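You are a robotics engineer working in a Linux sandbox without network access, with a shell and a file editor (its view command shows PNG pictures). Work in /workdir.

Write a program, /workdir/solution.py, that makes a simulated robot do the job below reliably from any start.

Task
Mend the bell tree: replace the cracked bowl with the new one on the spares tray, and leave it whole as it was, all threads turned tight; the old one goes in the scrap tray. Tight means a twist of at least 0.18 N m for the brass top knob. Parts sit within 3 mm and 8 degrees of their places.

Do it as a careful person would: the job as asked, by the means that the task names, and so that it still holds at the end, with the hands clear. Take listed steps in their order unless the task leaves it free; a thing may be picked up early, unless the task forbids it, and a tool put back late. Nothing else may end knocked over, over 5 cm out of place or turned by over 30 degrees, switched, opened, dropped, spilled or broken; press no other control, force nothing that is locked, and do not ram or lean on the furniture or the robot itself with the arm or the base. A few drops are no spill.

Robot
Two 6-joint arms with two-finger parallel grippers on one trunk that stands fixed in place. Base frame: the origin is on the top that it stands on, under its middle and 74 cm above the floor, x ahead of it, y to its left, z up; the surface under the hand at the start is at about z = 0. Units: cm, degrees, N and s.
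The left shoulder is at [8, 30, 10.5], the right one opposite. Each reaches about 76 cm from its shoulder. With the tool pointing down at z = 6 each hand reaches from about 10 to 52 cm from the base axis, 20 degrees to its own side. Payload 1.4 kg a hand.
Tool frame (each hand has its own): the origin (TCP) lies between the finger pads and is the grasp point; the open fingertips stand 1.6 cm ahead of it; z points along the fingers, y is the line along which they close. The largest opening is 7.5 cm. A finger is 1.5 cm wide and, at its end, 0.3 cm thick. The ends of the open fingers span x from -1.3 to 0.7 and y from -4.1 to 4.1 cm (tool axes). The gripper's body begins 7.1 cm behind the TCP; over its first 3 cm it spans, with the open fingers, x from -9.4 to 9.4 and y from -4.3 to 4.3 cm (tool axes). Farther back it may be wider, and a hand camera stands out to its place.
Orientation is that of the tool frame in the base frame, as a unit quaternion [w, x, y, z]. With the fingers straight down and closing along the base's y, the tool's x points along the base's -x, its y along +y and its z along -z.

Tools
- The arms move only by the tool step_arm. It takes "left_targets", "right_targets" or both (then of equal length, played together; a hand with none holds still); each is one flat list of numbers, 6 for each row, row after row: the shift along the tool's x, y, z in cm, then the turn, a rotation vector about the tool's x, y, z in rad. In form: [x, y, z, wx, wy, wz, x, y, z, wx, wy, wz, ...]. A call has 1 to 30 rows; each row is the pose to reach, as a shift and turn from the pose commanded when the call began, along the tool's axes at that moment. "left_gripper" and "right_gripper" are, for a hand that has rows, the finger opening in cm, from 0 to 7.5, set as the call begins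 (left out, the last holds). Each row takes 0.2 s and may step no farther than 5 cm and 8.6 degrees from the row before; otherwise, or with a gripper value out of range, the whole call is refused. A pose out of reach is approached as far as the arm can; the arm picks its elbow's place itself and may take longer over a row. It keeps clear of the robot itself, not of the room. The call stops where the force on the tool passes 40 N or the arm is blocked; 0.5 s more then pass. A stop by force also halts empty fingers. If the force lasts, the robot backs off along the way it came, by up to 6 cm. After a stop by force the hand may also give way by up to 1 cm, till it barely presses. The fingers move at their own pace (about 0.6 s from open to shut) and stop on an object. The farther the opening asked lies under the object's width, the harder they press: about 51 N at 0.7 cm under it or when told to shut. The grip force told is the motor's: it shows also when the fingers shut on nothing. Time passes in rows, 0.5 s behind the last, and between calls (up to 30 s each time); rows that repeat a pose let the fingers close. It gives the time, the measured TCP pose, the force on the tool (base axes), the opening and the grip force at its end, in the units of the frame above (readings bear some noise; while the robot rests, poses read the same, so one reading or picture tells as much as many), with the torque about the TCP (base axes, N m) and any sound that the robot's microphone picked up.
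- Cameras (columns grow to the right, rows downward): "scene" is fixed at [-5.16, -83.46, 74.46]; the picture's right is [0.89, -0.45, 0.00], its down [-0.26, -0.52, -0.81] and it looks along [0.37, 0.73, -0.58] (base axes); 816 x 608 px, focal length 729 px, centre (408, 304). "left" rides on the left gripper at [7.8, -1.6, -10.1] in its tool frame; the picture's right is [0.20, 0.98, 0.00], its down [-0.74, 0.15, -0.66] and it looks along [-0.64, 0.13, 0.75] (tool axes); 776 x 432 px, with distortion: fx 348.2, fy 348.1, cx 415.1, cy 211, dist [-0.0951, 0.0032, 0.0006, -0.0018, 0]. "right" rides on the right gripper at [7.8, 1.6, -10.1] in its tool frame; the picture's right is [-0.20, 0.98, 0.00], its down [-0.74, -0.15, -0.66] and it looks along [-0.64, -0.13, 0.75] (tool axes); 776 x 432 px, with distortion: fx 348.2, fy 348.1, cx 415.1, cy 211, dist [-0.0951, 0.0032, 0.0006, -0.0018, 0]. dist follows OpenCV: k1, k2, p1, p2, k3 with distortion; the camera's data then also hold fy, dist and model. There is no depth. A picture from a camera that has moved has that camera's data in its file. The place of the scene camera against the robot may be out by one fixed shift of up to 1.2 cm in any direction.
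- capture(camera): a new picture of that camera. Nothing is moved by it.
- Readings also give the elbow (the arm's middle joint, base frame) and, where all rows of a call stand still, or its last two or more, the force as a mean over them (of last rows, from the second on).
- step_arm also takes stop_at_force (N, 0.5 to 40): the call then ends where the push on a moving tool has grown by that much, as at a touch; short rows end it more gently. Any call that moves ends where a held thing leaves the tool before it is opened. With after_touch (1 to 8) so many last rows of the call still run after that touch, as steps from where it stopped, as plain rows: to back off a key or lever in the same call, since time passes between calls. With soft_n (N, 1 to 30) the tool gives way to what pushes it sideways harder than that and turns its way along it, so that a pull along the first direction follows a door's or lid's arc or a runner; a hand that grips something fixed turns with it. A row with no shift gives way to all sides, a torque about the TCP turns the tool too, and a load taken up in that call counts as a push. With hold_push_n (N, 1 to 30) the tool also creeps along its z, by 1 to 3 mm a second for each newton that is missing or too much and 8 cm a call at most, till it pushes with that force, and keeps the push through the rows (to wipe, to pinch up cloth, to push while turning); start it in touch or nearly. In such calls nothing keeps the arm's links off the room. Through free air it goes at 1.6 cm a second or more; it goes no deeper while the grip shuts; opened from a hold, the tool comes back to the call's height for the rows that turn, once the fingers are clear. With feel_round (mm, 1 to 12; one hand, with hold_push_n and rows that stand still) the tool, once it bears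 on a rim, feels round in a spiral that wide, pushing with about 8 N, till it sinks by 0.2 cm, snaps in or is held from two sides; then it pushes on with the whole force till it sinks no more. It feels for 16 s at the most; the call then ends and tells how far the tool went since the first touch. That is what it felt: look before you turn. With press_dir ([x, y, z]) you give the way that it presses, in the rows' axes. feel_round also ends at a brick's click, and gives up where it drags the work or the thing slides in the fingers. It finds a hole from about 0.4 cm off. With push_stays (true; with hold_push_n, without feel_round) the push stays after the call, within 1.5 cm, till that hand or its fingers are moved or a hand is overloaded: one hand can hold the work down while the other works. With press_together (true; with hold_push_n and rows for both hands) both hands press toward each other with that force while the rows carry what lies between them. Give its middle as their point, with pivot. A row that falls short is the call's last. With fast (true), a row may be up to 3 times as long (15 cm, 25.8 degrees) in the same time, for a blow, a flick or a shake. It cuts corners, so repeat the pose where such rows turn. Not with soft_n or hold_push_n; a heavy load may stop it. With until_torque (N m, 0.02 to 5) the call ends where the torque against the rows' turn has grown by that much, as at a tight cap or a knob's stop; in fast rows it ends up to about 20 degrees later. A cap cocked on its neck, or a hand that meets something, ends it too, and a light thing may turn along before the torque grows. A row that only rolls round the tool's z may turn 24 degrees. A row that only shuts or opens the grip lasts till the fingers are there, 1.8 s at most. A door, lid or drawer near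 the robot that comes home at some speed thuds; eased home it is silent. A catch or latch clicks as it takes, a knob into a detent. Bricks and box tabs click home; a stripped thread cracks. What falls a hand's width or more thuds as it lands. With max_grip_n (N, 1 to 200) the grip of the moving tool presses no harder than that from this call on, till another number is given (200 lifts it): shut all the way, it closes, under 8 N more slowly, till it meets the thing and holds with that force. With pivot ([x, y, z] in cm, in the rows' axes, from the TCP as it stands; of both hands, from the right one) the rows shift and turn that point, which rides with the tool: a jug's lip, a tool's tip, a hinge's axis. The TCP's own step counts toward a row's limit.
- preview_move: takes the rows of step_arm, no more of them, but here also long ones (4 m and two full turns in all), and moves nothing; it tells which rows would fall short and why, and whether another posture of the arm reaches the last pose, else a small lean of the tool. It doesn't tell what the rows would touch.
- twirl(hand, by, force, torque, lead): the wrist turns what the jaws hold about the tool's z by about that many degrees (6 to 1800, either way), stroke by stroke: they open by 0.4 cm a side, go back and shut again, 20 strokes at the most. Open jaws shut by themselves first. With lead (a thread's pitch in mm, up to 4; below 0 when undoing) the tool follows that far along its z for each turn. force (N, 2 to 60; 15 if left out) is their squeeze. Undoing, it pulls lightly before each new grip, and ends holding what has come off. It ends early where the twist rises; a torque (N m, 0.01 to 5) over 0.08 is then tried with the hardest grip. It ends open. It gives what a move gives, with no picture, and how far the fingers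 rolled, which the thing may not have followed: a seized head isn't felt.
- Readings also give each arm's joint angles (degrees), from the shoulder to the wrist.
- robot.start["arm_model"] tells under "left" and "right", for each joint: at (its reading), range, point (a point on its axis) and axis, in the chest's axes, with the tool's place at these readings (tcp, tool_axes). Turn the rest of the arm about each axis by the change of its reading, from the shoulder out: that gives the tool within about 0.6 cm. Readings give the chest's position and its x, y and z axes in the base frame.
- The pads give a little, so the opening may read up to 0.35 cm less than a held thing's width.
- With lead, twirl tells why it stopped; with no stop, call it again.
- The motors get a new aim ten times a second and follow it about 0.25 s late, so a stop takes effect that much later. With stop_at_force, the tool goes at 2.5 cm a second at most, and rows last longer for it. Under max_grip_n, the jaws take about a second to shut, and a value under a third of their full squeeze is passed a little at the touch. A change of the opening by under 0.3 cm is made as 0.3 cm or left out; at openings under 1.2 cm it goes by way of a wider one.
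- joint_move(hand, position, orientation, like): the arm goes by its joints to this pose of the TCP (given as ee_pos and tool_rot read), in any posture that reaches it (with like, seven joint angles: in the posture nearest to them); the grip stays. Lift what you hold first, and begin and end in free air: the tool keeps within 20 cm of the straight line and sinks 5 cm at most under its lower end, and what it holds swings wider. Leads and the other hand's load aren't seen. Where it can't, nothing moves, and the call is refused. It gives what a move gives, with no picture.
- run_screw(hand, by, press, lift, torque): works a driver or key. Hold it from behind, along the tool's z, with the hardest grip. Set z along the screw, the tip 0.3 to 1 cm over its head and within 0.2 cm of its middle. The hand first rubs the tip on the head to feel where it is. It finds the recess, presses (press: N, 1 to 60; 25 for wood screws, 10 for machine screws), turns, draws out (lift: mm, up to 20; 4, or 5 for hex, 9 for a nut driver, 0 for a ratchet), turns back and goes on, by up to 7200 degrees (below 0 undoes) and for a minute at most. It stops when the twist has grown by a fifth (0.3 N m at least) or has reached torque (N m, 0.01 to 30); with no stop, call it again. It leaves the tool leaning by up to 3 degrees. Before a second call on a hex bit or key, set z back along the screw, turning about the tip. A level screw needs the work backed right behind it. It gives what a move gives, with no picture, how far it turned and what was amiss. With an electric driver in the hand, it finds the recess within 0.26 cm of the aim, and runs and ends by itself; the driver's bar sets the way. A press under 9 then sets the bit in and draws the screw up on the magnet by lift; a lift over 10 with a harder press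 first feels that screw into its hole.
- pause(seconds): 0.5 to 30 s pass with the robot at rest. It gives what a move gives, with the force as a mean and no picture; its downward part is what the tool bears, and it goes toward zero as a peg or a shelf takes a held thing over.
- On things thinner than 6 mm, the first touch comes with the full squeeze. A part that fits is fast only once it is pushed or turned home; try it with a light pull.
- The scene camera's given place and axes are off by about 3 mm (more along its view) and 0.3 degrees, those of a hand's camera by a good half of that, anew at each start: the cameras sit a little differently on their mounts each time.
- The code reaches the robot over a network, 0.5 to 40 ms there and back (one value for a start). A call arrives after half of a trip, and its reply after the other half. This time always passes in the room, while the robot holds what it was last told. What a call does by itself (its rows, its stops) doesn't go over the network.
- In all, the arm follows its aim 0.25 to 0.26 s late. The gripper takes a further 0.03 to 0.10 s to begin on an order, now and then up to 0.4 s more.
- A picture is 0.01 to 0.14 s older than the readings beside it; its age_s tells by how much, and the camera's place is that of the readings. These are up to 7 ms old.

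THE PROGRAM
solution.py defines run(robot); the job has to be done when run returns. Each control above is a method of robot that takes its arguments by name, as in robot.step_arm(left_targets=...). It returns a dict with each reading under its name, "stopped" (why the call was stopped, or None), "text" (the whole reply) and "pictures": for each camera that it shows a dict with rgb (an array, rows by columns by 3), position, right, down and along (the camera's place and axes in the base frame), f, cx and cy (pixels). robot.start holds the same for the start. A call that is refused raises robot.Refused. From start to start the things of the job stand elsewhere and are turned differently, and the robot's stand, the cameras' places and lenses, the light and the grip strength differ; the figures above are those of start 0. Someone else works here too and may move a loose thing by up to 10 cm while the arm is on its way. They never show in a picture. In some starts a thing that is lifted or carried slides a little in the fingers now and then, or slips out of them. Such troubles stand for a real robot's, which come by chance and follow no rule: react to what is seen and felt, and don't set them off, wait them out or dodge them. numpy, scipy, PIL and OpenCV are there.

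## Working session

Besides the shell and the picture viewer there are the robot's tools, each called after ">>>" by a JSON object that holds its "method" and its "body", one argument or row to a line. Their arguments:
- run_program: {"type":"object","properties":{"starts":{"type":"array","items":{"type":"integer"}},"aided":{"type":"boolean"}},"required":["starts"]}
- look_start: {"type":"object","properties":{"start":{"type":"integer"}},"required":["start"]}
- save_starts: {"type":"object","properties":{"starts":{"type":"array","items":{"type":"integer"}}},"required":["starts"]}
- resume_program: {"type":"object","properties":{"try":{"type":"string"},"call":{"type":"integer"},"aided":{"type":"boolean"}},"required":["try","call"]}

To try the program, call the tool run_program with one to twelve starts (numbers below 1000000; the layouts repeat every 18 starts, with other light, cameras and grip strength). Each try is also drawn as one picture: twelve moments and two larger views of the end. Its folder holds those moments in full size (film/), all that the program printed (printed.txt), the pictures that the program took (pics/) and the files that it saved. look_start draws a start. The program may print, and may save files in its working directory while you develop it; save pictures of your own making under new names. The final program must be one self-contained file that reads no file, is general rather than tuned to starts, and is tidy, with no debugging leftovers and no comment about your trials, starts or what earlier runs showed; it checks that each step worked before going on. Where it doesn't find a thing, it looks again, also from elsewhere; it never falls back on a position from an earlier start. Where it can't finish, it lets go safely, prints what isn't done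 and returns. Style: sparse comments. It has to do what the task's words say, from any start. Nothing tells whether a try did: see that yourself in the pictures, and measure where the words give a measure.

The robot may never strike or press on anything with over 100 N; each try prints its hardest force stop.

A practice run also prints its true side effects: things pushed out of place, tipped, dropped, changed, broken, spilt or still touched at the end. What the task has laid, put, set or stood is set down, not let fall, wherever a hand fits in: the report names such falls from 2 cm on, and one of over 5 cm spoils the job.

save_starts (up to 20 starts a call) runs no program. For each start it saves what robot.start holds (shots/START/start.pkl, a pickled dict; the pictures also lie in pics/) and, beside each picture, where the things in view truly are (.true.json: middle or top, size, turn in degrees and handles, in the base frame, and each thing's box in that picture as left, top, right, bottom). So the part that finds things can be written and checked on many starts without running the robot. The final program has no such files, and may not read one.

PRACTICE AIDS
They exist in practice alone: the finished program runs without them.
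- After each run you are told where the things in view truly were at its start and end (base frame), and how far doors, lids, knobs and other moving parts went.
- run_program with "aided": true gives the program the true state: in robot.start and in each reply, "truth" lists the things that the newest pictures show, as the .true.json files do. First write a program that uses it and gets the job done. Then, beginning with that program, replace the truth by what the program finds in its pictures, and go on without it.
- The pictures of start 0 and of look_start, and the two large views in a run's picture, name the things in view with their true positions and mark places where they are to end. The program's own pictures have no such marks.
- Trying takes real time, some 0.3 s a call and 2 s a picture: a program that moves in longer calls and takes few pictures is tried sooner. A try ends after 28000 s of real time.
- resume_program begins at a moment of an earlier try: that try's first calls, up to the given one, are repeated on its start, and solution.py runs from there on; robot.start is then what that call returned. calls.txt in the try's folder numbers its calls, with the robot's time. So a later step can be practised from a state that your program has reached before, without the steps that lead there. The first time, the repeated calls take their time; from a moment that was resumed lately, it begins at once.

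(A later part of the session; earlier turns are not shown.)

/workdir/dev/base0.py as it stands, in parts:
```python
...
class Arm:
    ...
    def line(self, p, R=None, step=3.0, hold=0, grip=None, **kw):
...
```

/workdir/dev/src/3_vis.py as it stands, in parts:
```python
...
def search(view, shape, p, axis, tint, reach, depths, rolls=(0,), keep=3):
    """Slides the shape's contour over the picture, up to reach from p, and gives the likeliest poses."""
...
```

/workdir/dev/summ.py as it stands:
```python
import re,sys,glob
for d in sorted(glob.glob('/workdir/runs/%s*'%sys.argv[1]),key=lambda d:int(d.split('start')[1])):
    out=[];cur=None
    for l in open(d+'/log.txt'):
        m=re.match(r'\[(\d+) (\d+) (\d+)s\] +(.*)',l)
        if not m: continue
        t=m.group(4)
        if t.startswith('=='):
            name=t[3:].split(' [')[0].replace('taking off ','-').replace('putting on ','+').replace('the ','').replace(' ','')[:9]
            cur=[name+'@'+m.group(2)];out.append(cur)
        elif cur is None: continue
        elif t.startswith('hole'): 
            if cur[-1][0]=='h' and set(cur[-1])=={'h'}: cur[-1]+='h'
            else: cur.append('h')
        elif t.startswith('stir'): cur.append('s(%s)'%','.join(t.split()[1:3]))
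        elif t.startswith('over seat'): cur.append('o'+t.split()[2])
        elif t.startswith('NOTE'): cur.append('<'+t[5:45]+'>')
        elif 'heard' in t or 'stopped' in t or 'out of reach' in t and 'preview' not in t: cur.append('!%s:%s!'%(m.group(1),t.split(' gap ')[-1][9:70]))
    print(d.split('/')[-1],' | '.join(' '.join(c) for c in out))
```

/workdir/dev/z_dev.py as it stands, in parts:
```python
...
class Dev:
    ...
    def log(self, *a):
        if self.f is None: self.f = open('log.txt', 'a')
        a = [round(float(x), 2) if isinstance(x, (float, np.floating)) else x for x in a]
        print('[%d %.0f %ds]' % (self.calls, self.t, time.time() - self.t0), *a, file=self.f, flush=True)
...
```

>>> {"method": "run_program", "body": {
  "starts": [21,22,26,27,28,30,33,23,24,32,34,36],
  "aided": true
}}

```text
start 21: the program ran to its end; ended at 825 s after 649 calls; force stops 0; side effects: none; picture: runs/013_start21/film.png
truly, at the start (base frame, cm): bell tree stand middle [18.4, 5.0, 10.1], turned -87.0 degrees; bowl middle [18.4, 5.0, 4.6], turned -87.0 degrees; bowl middle [18.4, 5.0, 7.1], turned -87.0 degrees; bowl middle [18.4, 5.0, 9.6], turned -87.0 degrees; bowl middle [27.4, 31.0, 1.5], turned -139.0 degrees; bowl middle [18.4, 5.0, 14.6], turned -87.0 degrees; bowl middle [18.4, 5.0, 17.0], turned -87.0 degrees; red collar middle [18.4, 5.0, 18.4], turned -87.0 degrees; brass top knob middle [18.4, 5.0, 20.2], turned -87.0 degrees; cracked bowl middle [18.4, 5.0, 12.1], turned -87.0 degrees; scrap tray top [22.4, -11.9, 0.4], turned -98.0 degrees; bell tree leaflet middle [51.3, -25.6, 13.3], turned -94.0 degrees; spares tray middle [24.3, 30.5, 0.6], turned -86.0 degrees; blue t-shirt middle [43.7, 8.1, 3.2],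 its own corners (two of the hem, then the upper outer ends) [[51.6, 8.5, 0.1], [44.4, 7.7, 0.1], [38.8, 17.9, 0.1], [49.2, 0.4, 0.1]], the middle of its top edge [35.3, 10.3, 0.5], 20% lying open; scrap tray middle [22.4, -11.9, 1.3], turned -98.0 degrees; light switch rocker middle [68.4, -40.0, 45.3], turned to 7.0 degrees (shut -7.0, open 7.0)
truly, at the end (base frame, cm): bell tree stand middle [18.7, 5.6, 10.1], turned -94.0 degrees; bowl middle [18.7, 5.6, 4.6], turned -95.0 degrees; bowl middle [18.7, 5.6, 7.1], turned -97.0 degrees; bowl middle [18.7, 5.6, 9.6], turned -98.0 degrees; bowl middle [18.8, 5.7, 12.0], turned 105.0 degrees; bowl middle [18.7, 5.6, 14.5], turned -123.0 degrees; bowl middle [18.7, 5.6, 17.0], turned -120.0 degrees; red collar middle [18.7, 5.6, 18.4], turned -112.0 degrees; brass top knob middle [18.7, 5.6, 20.1], turned -38.0 degrees; cracked bowl middle [22.8, -12.3, 1.3], turned -141.0 degrees; scrap tray top [22.4, -12.0, 0.4], turned -98.0 degrees; spares tray middle [24.4, 30.4, 0.6], turned -87.0 degrees; bell tree leaflet middle [51.3, -25.6, 13.3], turned -94.0 degrees; scrap tray middle [22.4, -12.0, 1.3], turned -98.0 degrees; blue t-shirt middle [43.7, 8.1, 3.2], its own corners (two of the hem, then the upper outer ends) [[51.6, 8.5, 0.1], [44.4, 7.7, 0.1], [38.8, 17.9, 0.1], [49.2, 0.4, 0.1]], the middle of its top edge [35.3, 10.3, 0.5], 20% lying open
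truly, parts that move: light switch rocker turns from -7 (shut) to 7 (open) degrees: 7 at the start, 7 to 7 on the way, 7 at the end
The bell tree is mended.

start 22: the program ran to its end; ended at 787 s after 614 calls; force stops 0; side effects: none; picture: runs/013_start22/film.png
truly, at the start (base frame, cm): bell tree stand middle [24.1, 9.0, 10.1], turned -114.0 degrees; bowl middle [24.1, 9.0, 4.6], turned -114.0 degrees; bowl middle [24.1, 9.0, 7.1], turned -114.0 degrees; bowl middle [24.1, 9.0, 9.6], turned -114.0 degrees; bowl middle [30.8, 34.0, 1.5], turned -33.0 degrees; bowl middle [24.1, 9.0, 14.6], turned -114.0 degrees; bowl middle [24.1, 9.0, 17.0], turned -114.0 degrees; red collar middle [24.1, 9.0, 18.4], turned -114.0 degrees; brass top knob middle [24.1, 9.0, 20.2], turned -114.0 degrees; cracked bowl middle [24.1, 9.0, 12.1], turned -114.0 degrees; bell tree leaflet middle [54.5, -29.0, 13.3], turned -88.0 degrees; spares tray middle [29.7, 31.9, 0.6], turned -95.0 degrees; scrap tray middle [27.6, -14.1, 1.3], turned -92.0 degrees; blue t-shirt middle [48.7, 8.1, 3.2], its own corners (two of the hem, then the upper outer ends) [[56.6, 8.5, 0.1], [49.4, 7.7, 0.1], [43.8, 17.9, 0.1], [54.2, 0.4, 0.1]], the middle of its top edge [40.3, 10.3, 0.5], 20% lying open
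truly, at the end (base frame, cm): bell tree stand middle [24.2, 9.3, 10.1], turned -120.0 degrees; bowl middle [24.2, 9.3, 4.6], turned -122.0 degrees; bowl middle [24.2, 9.3, 7.1], turned -124.0 degrees; bowl middle [24.2, 9.3, 9.6], turned -127.0 degrees; bowl middle [24.2, 9.3, 12.0], turned -152.0 degrees; bowl middle [24.2, 9.3, 14.5], turned -120.0 degrees; bowl middle [24.2, 9.3, 17.0], turned -136.0 degrees; red collar middle [24.2, 9.2, 18.4], turned -136.0 degrees; brass top knob middle [24.2, 9.3, 20.0], turned 135.0 degrees; cracked bowl middle [27.3, -14.0, 1.3], turned -142.0 degrees; scrap tray top [27.6, -14.1, 0.4], turned -92.0 degrees; spares tray middle [29.7, 31.8, 0.6], turned -95.0 degrees; bell tree leaflet middle [54.5, -29.0, 13.3], turned -88.0 degrees; scrap tray middle [27.6, -14.1, 1.3], turned -92.0 degrees; blue t-shirt middle [48.7, 8.1, 3.2], its own corners (two of the hem, then the upper outer ends) [[56.6, 8.5, 0.1], [49.4, 7.7, 0.1], [43.8, 17.9, 0.1], [54.2, 0.4, 0.1]], the middle of its top edge [40.3, 10.3, 0.5], 20% lying open
The bell tree is mended.

start 26: the program ran to its end; ended at 734 s after 541 calls; force stops 0; side effects: none; picture: runs/013_start26/film.png
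truly, at the start (base frame, cm): bell tree stand middle [17.6, 6.0, 10.1], turned -51.0 degrees; bowl middle [17.6, 6.0, 4.6], turned -51.0 degrees; bowl middle [17.6, 6.0, 7.1], turned -51.0 degrees; bowl middle [17.6, 6.0, 9.6], turned -51.0 degrees; bowl middle [27.0, 27.9, 1.5], turned 69.0 degrees; bowl middle [17.6, 6.0, 14.6], turned -51.0 degrees; bowl middle [17.6, 6.0, 17.0], turned -51.0 degrees; red collar middle [17.6, 6.0, 18.4], turned -51.0 degrees; brass top knob middle [17.6, 6.0, 20.2], turned -51.0 degrees; cracked bowl middle [17.6, 6.0, 12.1], turned -51.0 degrees; scrap tray top [29.3, -13.0, 0.4], turned -97.0 degrees; bell tree leaflet middle [53.7, -26.3, 13.3], turned -82.0 degrees; spares tray middle [29.3, 27.8, 0.6], turned -79.0 degrees; scrap tray middle [29.3, -13.0, 1.3], turned -97.0 degrees; blue t-shirt middle [48.7, 8.1, 3.2], its own corners (two of the hem, then the upper outer ends) [[56.6, 8.5, 0.1], [49.4, 7.7, 0.1], [43.8, 17.9, 0.1], [54.2, 0.4, 0.1]], the middle of its top edge [40.3, 10.3, 0.5], 20% lying open
truly, at the end (base frame, cm): bell tree stand middle [17.8, 6.7, 10.1], turned -58.0 degrees; bowl middle [17.8, 6.7, 4.6], turned -60.0 degrees; bowl middle [17.8, 6.7, 7.1], turned -61.0 degrees; bowl middle [17.8, 6.7, 9.6], turned -63.0 degrees; bowl middle [17.8, 6.7, 12.0], turned -14.0 degrees; bowl middle [17.9, 6.7, 14.5], turned -68.0 degrees; bowl middle [17.9, 6.8, 17.0], turned -78.0 degrees; red collar middle [17.9, 6.7, 18.4], turned -66.0 degrees; brass top knob middle [17.8, 6.7, 20.1], turned -60.0 degrees; cracked bowl middle [29.5, -13.1, 1.3], turned -89.0 degrees; scrap tray top [29.3, -13.0, 0.4], turned -97.0 degrees; spares tray middle [29.3, 27.8, 0.6], turned -79.0 degrees; bell tree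 leaflet middle [53.7, -26.3, 13.3], turned -82.0 degrees; scrap tray middle [29.3, -13.0, 1.3], turned -97.0 degrees; blue t-shirt middle [48.7, 8.1, 3.2], its own corners (two of the hem, then the upper outer ends) [[56.6, 8.5, 0.1], [49.4, 7.7, 0.1], [43.8, 17.9, 0.1], [54.2, 0.4, 0.1]], the middle of its top edge [40.3, 10.3, 0.5], 20% lying open
The bell tree is mended.

start 27: the program crashed; ended at 898 s after 686 calls; force stops 0; side effects: tree knob is still touched; picture: runs/013_start27/film.png
truly, at the start (base frame, cm): bell tree stand middle [24.0, 15.1, 10.1], turned -56.0 degrees; bowl middle [24.0, 15.1, 4.6], turned -56.0 degrees; bowl middle [24.0, 15.1, 7.1], turned -56.0 degrees; bowl middle [24.0, 15.1, 9.6], turned -56.0 degrees; bowl middle [28.0, 37.7, 1.5], turned -151.0 degrees; bowl middle [24.0, 15.1, 14.6], turned -56.0 degrees; bowl middle [24.0, 15.1, 17.0], turned -56.0 degrees; red collar middle [24.0, 15.1, 18.4], turned -56.0 degrees; brass top knob middle [24.0, 15.1, 20.2], turned -56.0 degrees; cracked bowl middle [24.0, 15.1, 12.1], turned -56.0 degrees; scrap tray top [27.2, -9.2, 0.4], turned -62.0 degrees; bell tree leaflet middle [54.3, -24.2, 13.3], turned -85.0 degrees; spares tray middle [26.6, 34.9, 0.6], turned -93.0 degrees; blue t-shirt middle [48.7, 13.1, 3.2], its own corners (two of the hem, then the upper outer ends) [[56.6, 13.5, 0.1], [49.4, 12.7, 0.1], [43.8, 22.9, 0.1], [54.2, 5.4, 0.1]], the middle of its top edge [40.3, 15.3, 0.5], 20% lying open; scrap tray middle [27.2, -9.2, 1.3], turned -62.0 degrees
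truly, at the end (base frame, cm): bell tree stand middle [24.0, 15.3, 10.1], turned -59.0 degrees; bowl middle [24.0, 15.3, 4.6], turned -62.0 degrees; bowl middle [24.0, 15.3, 7.1], turned -65.0 degrees; bowl middle [24.0, 15.3, 9.6], turned -69.0 degrees; bowl middle [24.0, 15.2, 12.0], turned 74.0 degrees; bowl middle [24.0, 15.2, 14.5], turned -77.0 degrees; wooden spacer middle [24.0, 15.2, 16.5], turned -76.0 degrees; bowl middle [24.0, 15.2, 17.0], turned -80.0 degrees; red collar middle [24.0, 15.3, 18.4], turned -83.0 degrees; brass top knob middle [24.0, 15.3, 20.1], turned -139.0 degrees; cracked bowl middle [27.4, -9.1, 1.3], turned -81.0 degrees; scrap tray top [27.2, -9.2, 0.4], turned -62.0 degrees; scrap tray middle [27.2, -9.2, 1.3], turned -62.0 degrees; spares tray middle [26.6, 34.9, 0.6], turned -93.0 degrees; blue t-shirt middle [48.7, 13.1, 3.2], its own corners (two of the hem, then the upper outer ends) [[56.6, 13.5, 0.1], [49.4, 12.7, 0.1], [43.8, 22.9, 0.1], [54.2, 5.4, 0.1]], the middle of its top edge [40.3, 15.3, 0.5], 20% lying open; bell tree leaflet middle [54.3, -24.2, 13.3], turned -85.0 degrees
Traceback (most recent call last):
  File "solution.py", line 1331, in run
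    step(*args)
    ~~~~^^^^^^^
  File "solution.py", line 1248, in put_knob_on
    tight = self.screw_down(knob, self.thread(knob, knob.seat + 0.6))
  File "solution.py", line 1238, in screw_down
    if self.tighten(knob, at, high, low):
       ~~~~~~~~~~~~^^^^^^^^^^^^^^^^^^^^^
  File "solution.py", line 1218, in tighten
    if twist(yaw) > (1.2 if DEV.was else 0.4) or DEV.was and abs(DEV.true('stand')[0][3] - DEV.was[0][3]) > 5:
       ~~~~~^^^^^
  File "solution.py", line 1209, in twist
    hand.move(*hand.grip_pose(foot, knob, yaw), wait=2)
    ~~~~~~~~~^^^^^^^^^^^^^^^^^^^^^^^^^^^^^^^^^^^^^^^^^^
  File "solution.py", line 564, in move
    return self.follow([(p, self.aim[1] if R is None else R)], **options)
           ~~~~~~~~~~~^^^^^^^^^^^^^^^^^^^^^^^^^^^^^^^^^^^^^^^^^^^^^^^^^^^
  File "solution.py", line 553, in follow
    reply = self.robot.step_arm(**self.targets(rows[i:i + 30]), **options)
  File "solution.py", line 1360, in g
    if dev.t - dev.t_step > dev.budget * (2.6 if 'knob' in dev.tag else 1) or os.path.exists('/workdir/dev/STOP'): raise SystemError('budget ' + dev.tag)
                                                                                                                   ^^^^^^^^^^^^^^^^^^^^^^^^^^^^^^^^^^^^^^
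SystemError: budget putting on the knob

start 28: the program ran to its end; ended at 811 s after 615 calls; force stops 0; side effects: none; picture: runs/013_start28/film.png
truly, at the start (base frame, cm): bell tree stand middle [22.7, 8.7, 10.1], turned -141.0 degrees; bowl middle [22.7, 8.7, 4.6], turned -141.0 degrees; bowl middle [22.7, 8.7, 7.1], turned -141.0 degrees; bowl middle [22.7, 8.7, 9.6], turned -141.0 degrees; bowl middle [29.7, 32.5, 1.5], turned -146.0 degrees; bowl middle [22.7, 8.7, 14.6], turned -141.0 degrees; bowl middle [22.7, 8.7, 17.0], turned -141.0 degrees; red collar middle [22.7, 8.7, 18.4], turned -141.0 degrees; brass top knob middle [22.7, 8.7, 20.2], turned -141.0 degrees; cracked bowl middle [22.7, 8.7, 12.1], turned -141.0 degrees; spares tray middle [26.5, 30.3, 0.6], turned -107.0 degrees; bell tree leaflet middle [58.0, -24.3, 13.3], turned -92.0 degrees; scrap tray middle [26.9, -13.0, 1.3], turned -71.0 degrees; blue t-shirt middle [48.7, 8.1, 3.2], its own corners (two of the hem, then the upper outer ends) [[56.6, 8.5, 0.1], [49.4, 7.7, 0.1], [43.8, 17.9, 0.1], [54.2, 0.4, 0.1]], the middle of its top edge [40.3, 10.3, 0.5], 20% lying open
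truly, at the end (base frame, cm): bell tree stand middle [22.7, 9.1, 10.1], turned -148.0 degrees; bowl middle [22.7, 9.1, 4.6], turned -150.0 degrees; bowl middle [22.7, 9.1, 7.1], turned -153.0 degrees; bowl middle [22.7, 9.1, 9.6], turned -156.0 degrees; bowl middle [22.7, 9.2, 12.0], turned 97.0 degrees; bowl middle [22.7, 9.1, 14.5], turned -160.0 degrees; bowl middle [22.7, 9.1, 17.0], turned -162.0 degrees; red collar middle [22.7, 9.1, 18.4], turned -165.0 degrees; brass top knob middle [22.7, 9.1, 20.1], turned 104.0 degrees; cracked bowl middle [27.0, -13.0, 1.3], turned 177.0 degrees; scrap tray top [26.9, -13.0, 0.4], turned -71.0 degrees; spares tray middle [26.5, 30.3, 0.6], turned -107.0 degrees; scrap tray middle [26.9, -13.0, 1.3], turned -71.0 degrees; bell tree leaflet middle [58.0, -24.3, 13.3], turned -92.0 degrees; blue t-shirt middle [48.7, 8.1, 3.2], its own corners (two of the hem, then the upper outer ends) [[56.6, 8.5, 0.1], [49.4, 7.7, 0.1], [43.8, 17.9, 0.1], [54.2, 0.4, 0.1]], the middle of its top edge [40.3, 10.3, 0.5], 20% lying open
The bell tree is mended.

start 30: the program ran to its end; ended at 802 s after 591 calls; force stops 0; side effects: none; picture: runs/013_start30/film.png
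truly, at the start (base frame, cm): bell tree stand middle [20.3, 8.4, 10.1], turned -69.0 degrees; bowl middle [20.3, 8.4, 4.6], turned -69.0 degrees; bowl middle [20.3, 8.4, 7.1], turned -69.0 degrees; bowl middle [20.3, 8.4, 9.6], turned -69.0 degrees; bowl middle [29.3, 36.0, 1.5], turned 11.0 degrees; bowl middle [20.3, 8.4, 14.6], turned -69.0 degrees; bowl middle [20.3, 8.4, 17.0], turned -69.0 degrees; red collar middle [20.3, 8.4, 18.4], turned -69.0 degrees; brass top knob middle [20.3, 8.4, 20.2], turned -69.0 degrees; cracked bowl middle [20.3, 8.4, 12.1], turned -69.0 degrees; scrap tray top [29.4, -8.8, 0.4], turned -91.0 degrees; bell tree leaflet middle [57.1, -25.3, 13.3], turned -84.0 degrees; spares tray middle [28.0, 37.0, 0.6], turned -90.0 degrees; blue t-shirt middle [48.7, 13.1, 3.2], its own corners (two of the hem, then the upper outer ends) [[56.6, 13.5, 0.1], [49.4, 12.7, 0.1], [43.8, 22.9, 0.1], [54.2, 5.4, 0.1]], the middle of its top edge [40.3, 15.3, 0.5], 20% lying open; scrap tray middle [29.4, -8.8, 1.3], turned -91.0 degrees
truly, at the end (base frame, cm): bell tree stand middle [20.4, 8.7, 10.1], turned -76.0 degrees; bowl middle [20.4, 8.7, 4.6], turned -78.0 degrees; bowl middle [20.4, 8.7, 7.1], turned -80.0 degrees; bowl middle [20.4, 8.7, 9.6], turned -82.0 degrees; bowl middle [20.5, 8.8, 12.0], turned -38.0 degrees; bowl middle [20.4, 8.7, 14.5], turned -70.0 degrees; bowl middle [20.5, 8.7, 17.0], turned -74.0 degrees; red collar middle [20.5, 8.7, 18.4], turned -89.0 degrees; brass top knob middle [20.4, 8.7, 20.1], turned -44.0 degrees; cracked bowl middle [29.5, -8.9, 1.3], turned -97.0 degrees; scrap tray top [29.4, -8.8, 0.4], turned -91.0 degrees; spares tray middle [28.0, 37.0, 0.6], turned -90.0 degrees; bell tree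 leaflet middle [57.1, -25.3, 13.3], turned -84.0 degrees; scrap tray middle [29.4, -8.8, 1.3], turned -91.0 degrees; blue t-shirt middle [48.7, 13.1, 3.2], its own corners (two of the hem, then the upper outer ends) [[56.6, 13.5, 0.1], [49.4, 12.7, 0.1], [43.8, 22.9, 0.1], [54.2, 5.4, 0.1]], the middle of its top edge [40.3, 15.3, 0.5], 20% lying open
The bell tree is mended.

start 33: the program crashed; ended at 881 s after 706 calls; force stops 0; side effects: tree knob is still touched; picture: runs/013_start33/film.png
truly, at the start (base frame, cm): bell tree stand middle [24.8, 6.9, 10.1], turned -75.0 degrees; bowl middle [24.8, 6.9, 4.6], turned -75.0 degrees; bowl middle [24.8, 6.9, 7.1], turned -75.0 degrees; bowl middle [24.8, 6.9, 9.6], turned -75.0 degrees; bowl middle [34.4, 29.3, 1.5], turned 168.0 degrees; bowl middle [24.8, 6.9, 14.6], turned -75.0 degrees; bowl middle [24.8, 6.9, 17.0], turned -75.0 degrees; red collar middle [24.8, 6.9, 18.4], turned -75.0 degrees; brass top knob middle [24.8, 6.9, 20.2], turned -75.0 degrees; cracked bowl middle [24.8, 6.9, 12.1], turned -75.0 degrees; scrap tray top [27.3, -13.7, 0.4], turned -92.0 degrees; spares tray middle [31.7, 30.7, 0.6], turned -126.0 degrees; bell tree leaflet middle [55.2, -25.6, 13.3], turned -94.0 degrees; scrap tray middle [27.3, -13.7, 1.3], turned -92.0 degrees; blue t-shirt middle [48.7, 8.1, 3.2], its own corners (two of the hem, then the upper outer ends) [[56.6, 8.5, 0.1], [49.4, 7.7, 0.1], [43.8, 17.9, 0.1], [54.2, 0.4, 0.1]], the middle of its top edge [40.3, 10.3, 0.5], 20% lying open
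truly, at the end (base frame, cm): bell tree stand middle [24.8, 7.2, 10.1], turned -80.0 degrees; bowl middle [24.8, 7.2, 4.6], turned -82.0 degrees; bowl middle [24.8, 7.2, 7.1], turned -85.0 degrees; bowl middle [24.8, 7.2, 9.6], turned -89.0 degrees; bowl middle [24.7, 7.2, 12.0], turned 132.0 degrees; bowl middle [24.7, 7.2, 14.5], turned -92.0 degrees; wooden spacer middle [24.7, 7.2, 16.5], turned -98.0 degrees; bowl middle [24.8, 7.3, 17.0], turned -93.0 degrees; red collar middle [24.8, 7.3, 18.4], turned -102.0 degrees; brass top knob middle [24.8, 7.2, 20.1], turned -145.0 degrees; cracked bowl middle [27.5, -13.9, 1.3], turned -116.0 degrees; scrap tray top [27.4, -13.9, 0.4], turned -93.0 degrees; scrap tray middle [27.4, -13.9, 1.3], turned -93.0 degrees; blue t-shirt middle [48.7, 8.1, 3.2], its own corners (two of the hem, then the upper outer ends) [[56.6, 8.5, 0.1], [49.4, 7.7, 0.1], [43.8, 17.9, 0.1], [54.2, 0.4, 0.1]], the middle of its top edge [40.3, 10.3, 0.5], 20% lying open; spares tray middle [31.7, 30.7, 0.6], turned -126.0 degrees; bell tree leaflet middle [55.2, -25.6, 13.3], turned -94.0 degrees
Traceback (most recent call last):
  File "solution.py", line 1331, in run
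    step(*args)
    ~~~~^^^^^^^
  File "solution.py", line 1248, in put_knob_on
    tight = self.screw_down(knob, self.thread(knob, knob.seat + 0.6))
  File "solution.py", line 1238, in screw_down
    if self.tighten(knob, at, high, low):
       ~~~~~~~~~~~~^^^^^^^^^^^^^^^^^^^^^
  File "solution.py", line 1218, in tighten
    if twist(yaw) > (1.2 if DEV.was else 0.4) or DEV.was and abs(DEV.true('stand')[0][3] - DEV.was[0][3]) > 5:
       ~~~~~^^^^^
  File "solution.py", line 1209, in twist
    hand.move(*hand.grip_pose(foot, knob, yaw), wait=2)
    ~~~~~~~~~^^^^^^^^^^^^^^^^^^^^^^^^^^^^^^^^^^^^^^^^^^
  File "solution.py", line 564, in move
    return self.follow([(p, self.aim[1] if R is None else R)], **options)
           ~~~~~~~~~~~^^^^^^^^^^^^^^^^^^^^^^^^^^^^^^^^^^^^^^^^^^^^^^^^^^^
  File "solution.py", line 553, in follow
    reply = self.robot.step_arm(**self.targets(rows[i:i + 30]), **options)
  File "solution.py", line 1360, in g
    if dev.t - dev.t_step > dev.budget * (2.6 if 'knob' in dev.tag else 1) or os.path.exists('/workdir/dev/STOP'): raise SystemError('budget ' + dev.tag)
                                                                                                                   ^^^^^^^^^^^^^^^^^^^^^^^^^^^^^^^^^^^^^^
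SystemError: budget putting on the knob

start 23: the program ran to its end; ended at 722 s after 542 calls; force stops 0; side effects: none; picture: runs/013_start23/film.png
truly, at the start (base frame, cm): bell tree stand middle [16.9, 12.9, 10.1], turned -67.0 degrees; bowl middle [16.9, 12.9, 4.6], turned -67.0 degrees; bowl middle [16.9, 12.9, 7.1], turned -67.0 degrees; bowl middle [16.9, 12.9, 9.6], turned -67.0 degrees; bowl middle [33.7, 28.0, 1.5], turned 107.0 degrees; bowl middle [16.9, 12.9, 14.6], turned -67.0 degrees; bowl middle [16.9, 12.9, 17.0], turned -67.0 degrees; red collar middle [16.9, 12.9, 18.4], turned -67.0 degrees; brass top knob middle [16.9, 12.9, 20.2], turned -67.0 degrees; cracked bowl middle [16.9, 12.9, 12.1], turned -67.0 degrees; scrap tray top [29.1, -13.5, 0.4], turned -77.0 degrees; spares tray middle [30.8, 30.4, 0.6], turned -92.0 degrees; bell tree leaflet middle [56.0, -27.4, 13.3], turned -75.0 degrees; scrap tray middle [29.1, -13.5, 1.3], turned -77.0 degrees; blue t-shirt middle [48.7, 8.1, 3.2], its own corners (two of the hem, then the upper outer ends) [[56.6, 8.5, 0.1], [49.4, 7.7, 0.1], [43.8, 17.9, 0.1], [54.2, 0.4, 0.1]], the middle of its top edge [40.3, 10.3, 0.5], 20% lying open
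truly, at the end (base frame, cm): bell tree stand middle [17.1, 13.6, 10.1], turned -74.0 degrees; bowl middle [17.1, 13.6, 4.6], turned -75.0 degrees; bowl middle [17.1, 13.6, 7.1], turned -77.0 degrees; bowl middle [17.1, 13.6, 9.6], turned -78.0 degrees; bowl middle [17.1, 13.6, 12.0], turned 85.0 degrees; bowl middle [17.1, 13.6, 14.5], turned -80.0 degrees; bowl middle [17.1, 13.5, 17.0], turned -80.0 degrees; red collar middle [17.1, 13.6, 18.4], turned -84.0 degrees; brass top knob middle [17.1, 13.6, 20.1], turned -93.0 degrees; cracked bowl middle [29.0, -13.7, 1.3], turned -107.0 degrees; scrap tray top [29.1, -13.5, 0.4], turned -77.0 degrees; spares tray middle [30.8, 30.4, 0.6], turned -92.0 degrees; scrap tray middle [29.1, -13.5, 1.3], turned -77.0 degrees; bell tree leaflet middle [56.0, -27.4, 13.3], turned -75.0 degrees; blue t-shirt middle [48.7, 8.1, 3.2], its own corners (two of the hem, then the upper outer ends) [[56.6, 8.5, 0.1], [49.4, 7.7, 0.1], [43.8, 17.9, 0.1], [54.2, 0.4, 0.1]], the middle of its top edge [40.3, 10.3, 0.5], 20% lying open
The bell tree is mended.

start 24: the program ran to its end; ended at 762 s after 581 calls; force stops 0; side effects: none; picture: runs/013_start24/film.png
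truly, at the start (base frame, cm): bell tree stand middle [27.2, 8.0, 10.1], turned -68.0 degrees; bowl middle [27.2, 8.0, 4.6], turned -68.0 degrees; bowl middle [27.2, 8.0, 7.1], turned -68.0 degrees; bowl middle [27.2, 8.0, 9.6], turned -68.0 degrees; bowl middle [23.9, 23.9, 1.5], turned 61.0 degrees; bowl middle [27.2, 8.0, 14.6], turned -68.0 degrees; bowl middle [27.2, 8.0, 17.0], turned -68.0 degrees; red collar middle [27.2, 8.0, 18.4], turned -68.0 degrees; brass top knob middle [27.2, 8.0, 20.2], turned -68.0 degrees; cracked bowl middle [27.2, 8.0, 12.1], turned -68.0 degrees; scrap tray top [27.7, -17.2, 0.4], turned -84.0 degrees; bell tree leaflet middle [56.3, -33.7, 13.3], turned -76.0 degrees; spares tray middle [25.5, 24.4, 0.6], turned -97.0 degrees; scrap tray middle [27.7, -17.2, 1.3], turned -84.0 degrees; blue t-shirt middle [48.7, 3.1, 3.2], its own corners (two of the hem, then the upper outer ends) [[56.6, 3.5, 0.1], [49.4, 2.7, 0.1], [43.8, 12.9, 0.1], [54.2, -4.6, 0.1]], the middle of its top edge [40.3, 5.3, 0.5], 20% lying open
truly, at the end (base frame, cm): bell tree stand middle [27.2, 8.5, 10.1], turned -75.0 degrees; bowl middle [27.2, 8.5, 4.6], turned -76.0 degrees; bowl middle [27.2, 8.5, 7.1], turned -78.0 degrees; bowl middle [27.2, 8.5, 9.6], turned -81.0 degrees; bowl middle [27.3, 8.5, 12.0], turned -26.0 degrees; bowl middle [27.3, 8.5, 14.5], turned -83.0 degrees; bowl middle [27.3, 8.5, 17.0], turned -88.0 degrees; red collar middle [27.3, 8.5, 18.4], turned -88.0 degrees; brass top knob middle [27.2, 8.5, 20.1], turned -60.0 degrees; cracked bowl middle [27.6, -17.9, 1.3], turned -127.0 degrees; scrap tray top [27.7, -17.9, 0.4], turned -84.0 degrees; spares tray middle [25.5, 24.4, 0.6], turned -97.0 degrees; scrap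 tray middle [27.7, -17.9, 1.3], turned -84.0 degrees; bell tree leaflet middle [56.3, -33.7, 13.3], turned -76.0 degrees; blue t-shirt middle [48.7, 3.1, 3.2], its own corners (two of the hem, then the upper outer ends) [[56.6, 3.5, 0.1], [49.4, 2.7, 0.1], [43.8, 12.9, 0.1], [54.2, -4.6, 0.1]], the middle of its top edge [40.3, 5.3, 0.5], 20% lying open
The bell tree is mended.

start 32: the program ran to its end; ended at 808 s after 608 calls; force stops 0; side effects: none; picture: runs/013_start32/film.png
truly, at the start (base frame, cm): bell tree stand middle [23.6, 13.6, 10.1], turned -26.0 degrees; bowl middle [23.6, 13.6, 4.6], turned -26.0 degrees; bowl middle [23.6, 13.6, 7.1], turned -26.0 degrees; bowl middle [23.6, 13.6, 9.6], turned -26.0 degrees; bowl middle [19.6, 38.0, 1.5], turned -176.0 degrees; bowl middle [23.6, 13.6, 14.6], turned -26.0 degrees; bowl middle [23.6, 13.6, 17.0], turned -26.0 degrees; red collar middle [23.6, 13.6, 18.4], turned -26.0 degrees; brass top knob middle [23.6, 13.6, 20.2], turned -26.0 degrees; cracked bowl middle [23.6, 13.6, 12.1], turned -26.0 degrees; scrap tray top [22.3, -8.3, 0.4], turned -84.0 degrees; bell tree leaflet middle [55.7, -21.1, 13.3], turned -91.0 degrees; blue t-shirt middle [43.7, 13.1, 3.2], its own corners (two of the hem, then the upper outer ends) [[51.6, 13.5, 0.1], [44.4, 12.7, 0.1], [38.8, 22.9, 0.1], [49.2, 5.4, 0.1]], the middle of its top edge [35.3, 15.3, 0.5], 20% lying open; spares tray middle [22.4, 36.5, 0.6], turned -96.0 degrees; scrap tray middle [22.3, -8.3, 1.3], turned -84.0 degrees
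truly, at the end (base frame, cm): bell tree stand middle [23.5, 14.1, 10.1], turned -32.0 degrees; bowl middle [23.5, 14.1, 4.6], turned -33.0 degrees; bowl middle [23.5, 14.1, 7.1], turned -35.0 degrees; bowl middle [23.5, 14.1, 9.5], turned -37.0 degrees; bowl middle [23.5, 14.1, 12.0], turned 155.0 degrees; bowl middle [23.6, 14.1, 14.5], turned -42.0 degrees; bowl middle [23.6, 14.2, 17.0], turned -44.0 degrees; red collar middle [23.5, 14.1, 18.4], turned -47.0 degrees; brass top knob middle [23.5, 14.1, 20.1], turned -136.0 degrees; cracked bowl middle [22.3, -8.8, 1.3], turned -24.0 degrees; scrap tray top [22.3, -8.3, 0.4], turned -84.0 degrees; spares tray middle [22.5, 36.6, 0.6], turned -96.0 degrees; bell tree leaflet middle [55.7, -21.1, 13.3], turned -91.0 degrees; blue t-shirt middle [43.7, 13.1, 3.2], its own corners (two of the hem, then the upper outer ends) [[51.6, 13.5, 0.1], [44.4, 12.7, 0.1], [38.8, 22.9, 0.1], [49.2, 5.4, 0.1]], the middle of its top edge [35.3, 15.3, 0.5], 20% lying open; scrap tray middle [22.3, -8.3, 1.3], turned -84.0 degrees
truly, parts that move: light switch rocker turns from -7 (shut) to 7 (open) degrees: 7 at the start, 7 to 7 on the way, 7 at the end
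The bell tree is mended.

start 34: the program ran to its end; ended at 769 s after 575 calls; force stops 0; side effects: none; picture: runs/013_start34/film.png
truly, at the start (base frame, cm): bell tree stand middle [23.0, -5.5, 10.1], turned -89.0 degrees; bowl middle [23.0, -5.5, 4.6], turned -89.0 degrees; bowl middle [23.0, -5.5, 7.1], turned -89.0 degrees; bowl middle [23.0, -5.5, 9.6], turned -89.0 degrees; bowl middle [19.1, 19.5, 1.5], turned 148.0 degrees; bowl middle [23.0, -5.5, 14.6], turned -89.0 degrees; bowl middle [23.0, -5.5, 17.0], turned -89.0 degrees; red collar middle [23.0, -5.5, 18.4], turned -89.0 degrees; brass top knob middle [23.0, -5.5, 20.2], turned -89.0 degrees; cracked bowl middle [23.0, -5.5, 12.1], turned -89.0 degrees; scrap tray top [24.6, -22.3, 0.4], turned -76.0 degrees; bell tree leaflet middle [53.6, -41.0, 13.3], turned -89.0 degrees; scrap tray middle [24.6, -22.3, 1.3], turned -76.0 degrees; spares tray middle [21.7, 21.4, 0.6], turned -101.0 degrees; blue t-shirt middle [43.7, -1.9, 3.2], its own corners (two of the hem, then the upper outer ends) [[51.6, -1.5, 0.1], [44.4, -2.3, 0.1], [38.8, 7.9, 0.1], [49.2, -9.6, 0.1]], the middle of its top edge [35.3, 0.3, 0.5], 20% lying open
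truly, at the end (base frame, cm): bell tree stand middle [23.2, -5.1, 10.1], turned -95.0 degrees; bowl middle [23.2, -5.1, 4.6], turned -96.0 degrees; bowl middle [23.2, -5.1, 7.1], turned -97.0 degrees; bowl middle [23.2, -5.1, 9.6], turned -99.0 degrees; bowl middle [23.3, -5.1, 12.0], turned -153.0 degrees; bowl middle [23.3, -5.1, 14.5], turned -101.0 degrees; bowl middle [23.3, -5.2, 17.0], turned -103.0 degrees; red collar middle [23.3, -5.2, 18.4], turned -105.0 degrees; brass top knob middle [23.2, -5.1, 20.1], turned -150.0 degrees; cracked bowl middle [24.5, -22.9, 1.3], turned -166.0 degrees; scrap tray top [24.5, -22.7, 0.4], turned -76.0 degrees; scrap tray middle [24.5, -22.7, 1.3], turned -76.0 degrees; spares tray middle [21.8, 21.4, 0.6], turned -101.0 degrees; bell tree leaflet middle [53.6, -41.0, 13.3], turned -89.0 degrees; blue t-shirt middle [43.7, -1.9, 3.2], its own corners (two of the hem, then the upper outer ends) [[51.6, -1.5, 0.1], [44.4, -2.3, 0.1], [38.8, 7.9, 0.1], [49.2, -9.6, 0.1]], the middle of its top edge [35.3, 0.3, 0.5], 20% lying open
The bell tree is mended.

start 36: the program ran to its end; ended at 745 s after 583 calls; force stops 0; side effects: none; picture: runs/013_start36/film.png
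truly, at the start (base frame, cm): bell tree stand middle [20.7, 9.8, 10.1], turned -85.0 degrees; bowl middle [20.7, 9.8, 4.6], turned -85.0 degrees; bowl middle [20.7, 9.8, 7.1], turned -85.0 degrees; bowl middle [20.7, 9.8, 9.6], turned -85.0 degrees; bowl middle [26.0, 25.8, 1.5], turned 83.0 degrees; bowl middle [20.7, 9.8, 14.6], turned -85.0 degrees; bowl middle [20.7, 9.8, 17.0], turned -85.0 degrees; red collar middle [20.7, 9.8, 18.4], turned -85.0 degrees; brass top knob middle [20.7, 9.8, 20.2], turned -85.0 degrees; cracked bowl middle [20.7, 9.8, 12.1], turned -85.0 degrees; scrap tray top [28.4, -18.6, 0.4], turned -103.0 degrees; bell tree leaflet middle [57.3, -33.7, 13.3], turned -81.0 degrees; spares tray middle [26.0, 25.8, 0.6], turned -97.0 degrees; scrap tray middle [28.4, -18.6, 1.3], turned -103.0 degrees; blue t-shirt middle [48.7, 3.1, 3.2], its own corners (two of the hem, then the upper outer ends) [[56.6, 3.5, 0.1], [49.4, 2.7, 0.1], [43.8, 12.9, 0.1], [54.2, -4.6, 0.1]], the middle of its top edge [40.3, 5.3, 0.5], 20% lying open
truly, at the end (base frame, cm): bell tree stand middle [20.7, 10.2, 10.1], turned -91.0 degrees; bowl middle [20.7, 10.2, 4.6], turned -93.0 degrees; bowl middle [20.7, 10.2, 7.1], turned -94.0 degrees; bowl middle [20.7, 10.2, 9.6], turned -97.0 degrees; bowl middle [20.8, 10.2, 12.0], turned 84.0 degrees; bowl middle [20.7, 10.2, 14.5], turned -101.0 degrees; bowl middle [20.8, 10.2, 17.0], turned -103.0 degrees; red collar middle [20.8, 10.3, 18.4], turned -105.0 degrees; brass top knob middle [20.7, 10.2, 20.1], turned -59.0 degrees; cracked bowl middle [28.5, -18.8, 1.3], turned -142.0 degrees; scrap tray top [28.5, -18.8, 0.4], turned -103.0 degrees; spares tray middle [26.0, 25.8, 0.6], turned -97.0 degrees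; scrap tray middle [28.5, -18.8, 1.3], turned -103.0 degrees; bell tree leaflet middle [57.3, -33.7, 13.3], turned -81.0 degrees; blue t-shirt middle [48.7, 3.1, 3.2], its own corners (two of the hem, then the upper outer ends) [[56.6, 3.5, 0.1], [49.4, 2.7, 0.1], [43.8, 12.9, 0.1], [54.2, -4.6, 0.1]], the middle of its top edge [40.3, 5.3, 0.5], 20% lying open
The bell tree is mended.
```

```bash
cd /workdir/dev; python3 summ.py 013 | sed 's/stopped in row [0-9]* (left hand): the torque grew[^!]*/TQ/g; s/ | -[a-z0-9]*@[0-9]*//g' | cut -c1-700; cat > t17.py <<'EOF'
import re,glob,numpy as np,cv2,sys
ims=[]
for d in sorted(glob.glob('/workdir/runs/%s*'%sys.argv[1])):
    rows=[];grp=[];n=0
    for l in open(d+'/log.txt'):
        if '] do ' in l: n=0
        m=re.search(r'\] tighten (\S+) (\S+) (\S+) (\[.*?\)\]) T',l)
        if m:
            t=eval(m.group(4));st=[x for x in t if x[0].startswith('bell')]; kn=[x for x in t if x[0].startswith('brass')]
            rows.append((n,float(m.group(2)),float(m.group(3)),kn[0][3],st[0][3]));n+=1
    r=np.array(rows);k=-np.degrees(np.unwrap(np.radians(r[:,3])));k-=k[0];s=-(r[:,4]-r[0,4])
    im=np.full((240,440,3),255,np.uint8)
    for v in np.arange(0,1,.1): cv2.line(im,(0,int(220-v*230)),(440,int(220-v*230)),(160,160,160) if round(v*10)%5==0 else (225,225,225))
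    x=np.arange(len(r))*430/len(r)
    for y,c in ((r[:,1],(255,0,0)),(r[:,2]*.15,(0,0,255)),(k/300,(0,150,0)),(s/20,(0,0,0))):
        cv2.polylines(im,[np.c_[x,220-230*y].astype(np.int32)],False,c,1,cv2.LINE_AA)
    cv2.putText(im,d[-7:],(5,15),0,.5,(0,0,0));ims.append(im)
while len(ims)%3: ims.append(ims[0]*0)
cv2.imwrite('/workdir/pics/z.png',np.vstack([np.hstack(ims[i:i+3]) for i in range(0,len(ims),3)]))
EOF
python3 t17.py 013
```

```text
013_start21 lookingjo@0 | scrapping@298 | +newbowl@323 hhh o-0.0 | +spacer5@356 hh o0.05 | +bowl5@384 !301:topped in row 3 (left hand): the held thing left the tool; th! hh o0.04 | +spacer6@424 hh s(0.25,0.61) s(0.25,1.93) s(0.5,1.92) o3.48 hh o0.08 | +bowl6@468 hhh o-0.02 | +collar@500 hh s(0.25,0.67) o0.04 | +knob@532 hh s(0.25,0.72) s(0.5,0.74) o0.66 hh s(0.25,0.73) s(0.5,0.74) o0.62 hh s(0.25,0.79) s(0.5,0.78) o0.68 hh s(0.25,0.74) s(0.5,0.73) o0.69 hh s(0.25,0.66) s(0.5,0.64) o0.64 hh o0.02 !613:TQ! | end@819
013_start22 lookingjo@0 | scrapping@286 | +newbowl@309 hh o0.08 | +spacer5@337 hh o0.22 | +bowl5@363 hh o0.07 | +spacer6@389 hh o0.18 | +bowl6@416 hh o0.08 | +collar@442 hh s(0.25,1.27) s(0.5,1.27) o1.18 hh o0.13 | +knob@478 hh o0.12 !517: TQ! !549: TQ! !581: TQ! | end@782
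013_start23 lookingjo@0 | scrapping@285 | +newbowl@308 hh o-0.02 | +spacer5@336 hh o0.01 | +bowl5@364 hh o-0.06 | +spacer6@391 hh o0.03 | +bowl6@420 hh o0.01 | +collar@446 hh o0.05 | +knob@473 hh o0.01 !511: TQ! | end@716
013_start24 lookingjo@0 | scrapping@286 | +newbowl@310 hh o0.0 | +spacer5@339 hh o0.05 | +bowl5@367 hh o-0.02 | +spacer6@393 hh o0.17 | +bowl6@423 hhh o0.03 | +collar@452 hh o0.04 | +knob@477 hh s(0.25,0.66) o0.09 !509: TQ! !543: TQ! | end@756
013_start26 lookingjo@0 | scrapping@295 | +newbowl@319 hh o0.06 | +spacer5@347 hh s(0.25,0.73) s(0.25,0.74) o0.18 | +bowl5@378 hh o0.09 | +spacer6@405 hh o0.16 | +bowl6@432 hh o0.06 | +collar@458 hh o0.09 | +knob@481 hh o0.17 !508: TQ! | end@728
013_start27 lookingjo@0 <clings> <clings> <clings> <clings> <clings> | scrapping@317 | +newbowl@340 hh o0.02 | +spacer5@371 hh o0.06 | +bowl5@398 hh o0.0 | +spacer6@425 hh s(0.25,0.64) o0.09 | +bowl6@453 hh o0.04 | +collar@482 hh o0.06 | +knob@507 hh o0.07 !531: TQ! !560: TQ! !589: TQ! !618: TQ! !647: TQ! !676: TQ!
013_start28 lookingjo@0 | scrapping@294 | +newbowl@318 hh o0.02 | +spacer5@349 hh o0.1 | +bowl5@378 hhh o0.01 | +spacer6@406 hh o0.08 | +bowl6@434 hh o-0.01 | +collar@461 hh s(0.25,0.36) o0.08 | +knob@490 hh s(0.25,0.84) o0.11 !520: TQ! !552: TQ! !584: TQ! | end@805
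013_start30 lookingjo@0 <clings> <clings> | scrapping@316 | +newbowl@340 hh o0.08 | +spacer5@368 hh o0.11 | +bowl5@395 hh o0.01 | +spacer6@426 hh s(0.25,2.08) s(0.5,1.99) o3.51 hh o0.09 | +bowl6@466 hh o0.07 | +collar@494 hh o0.12 | +knob@519 hh o0.09 !529: TQ! !561: TQ! | end@796
013_start32 lookingjo@0 <clings> <clings> <clings> | scrapping@307 | +newbowl@331 hh o-0.02 | +spacer5@364 hh o0.09 | +bowl5@390 hh o0.0 | +spacer6@418 hh s(0.25,1.89) s(0.5,1.84) o3.31 hh o0.04 | +bowl6@459 hh o0.04 | +collar@484 hh s(0.25,0.68) o0.04 | +knob@512 hh s(0.25,0.74) s(0.5,0.74) o0.72 hh o0.12 !547: TQ! !579: TQ! | end@803
013_start33 lookingjo@0 <clings> | scrapping@306 | +newbowl@329 hh o0.05 | +spacer5@356 hh o0.13 | +bowl5@381 hhh o0.09 | +spacer6@409 hh o0.14 | +bowl6@439 hhh o0.08 | +collar@464 hh o0.18 | +knob@490 hh o0.17 !548: TQ! !577: TQ! !606: TQ! !635: TQ! !664: TQ! !693: TQ!
013_start34 lookingjo@0 | scrapping@306 !222:stopped in row 2 (right hand): the held thing left the tool; ! | +newbowl@342 hh o0.06 | +spacer5@373 hh o0.04 | +bowl5@399 hh o-0.01 | +spacer6@427 hh s(0.25,0.66) s(0.25,2.05) s(0.5,2.04) o3.64 hh o0.19 | +bowl6@470 hh o0.07 | +collar@497 hh o0.07 | +knob@523 hh o0.14 !539: TQ! | end@762
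013_start36 lookingjo@0 <clings> | scrapping@289 | +newbowl@311 hh o0.02 | +spacer5@341 hh o0.03 | +bowl5@367 hh o-0.09 | +spacer6@393 hh s(0.25,0.7) s(0.25,1.93) s(0.5,1.83) o0.05 | +bowl6@427 hh o-0.03 | +collar@454 hh o0.02 | +knob@482 hh o0.06 !514: TQ! !548: TQ! | end@740
```

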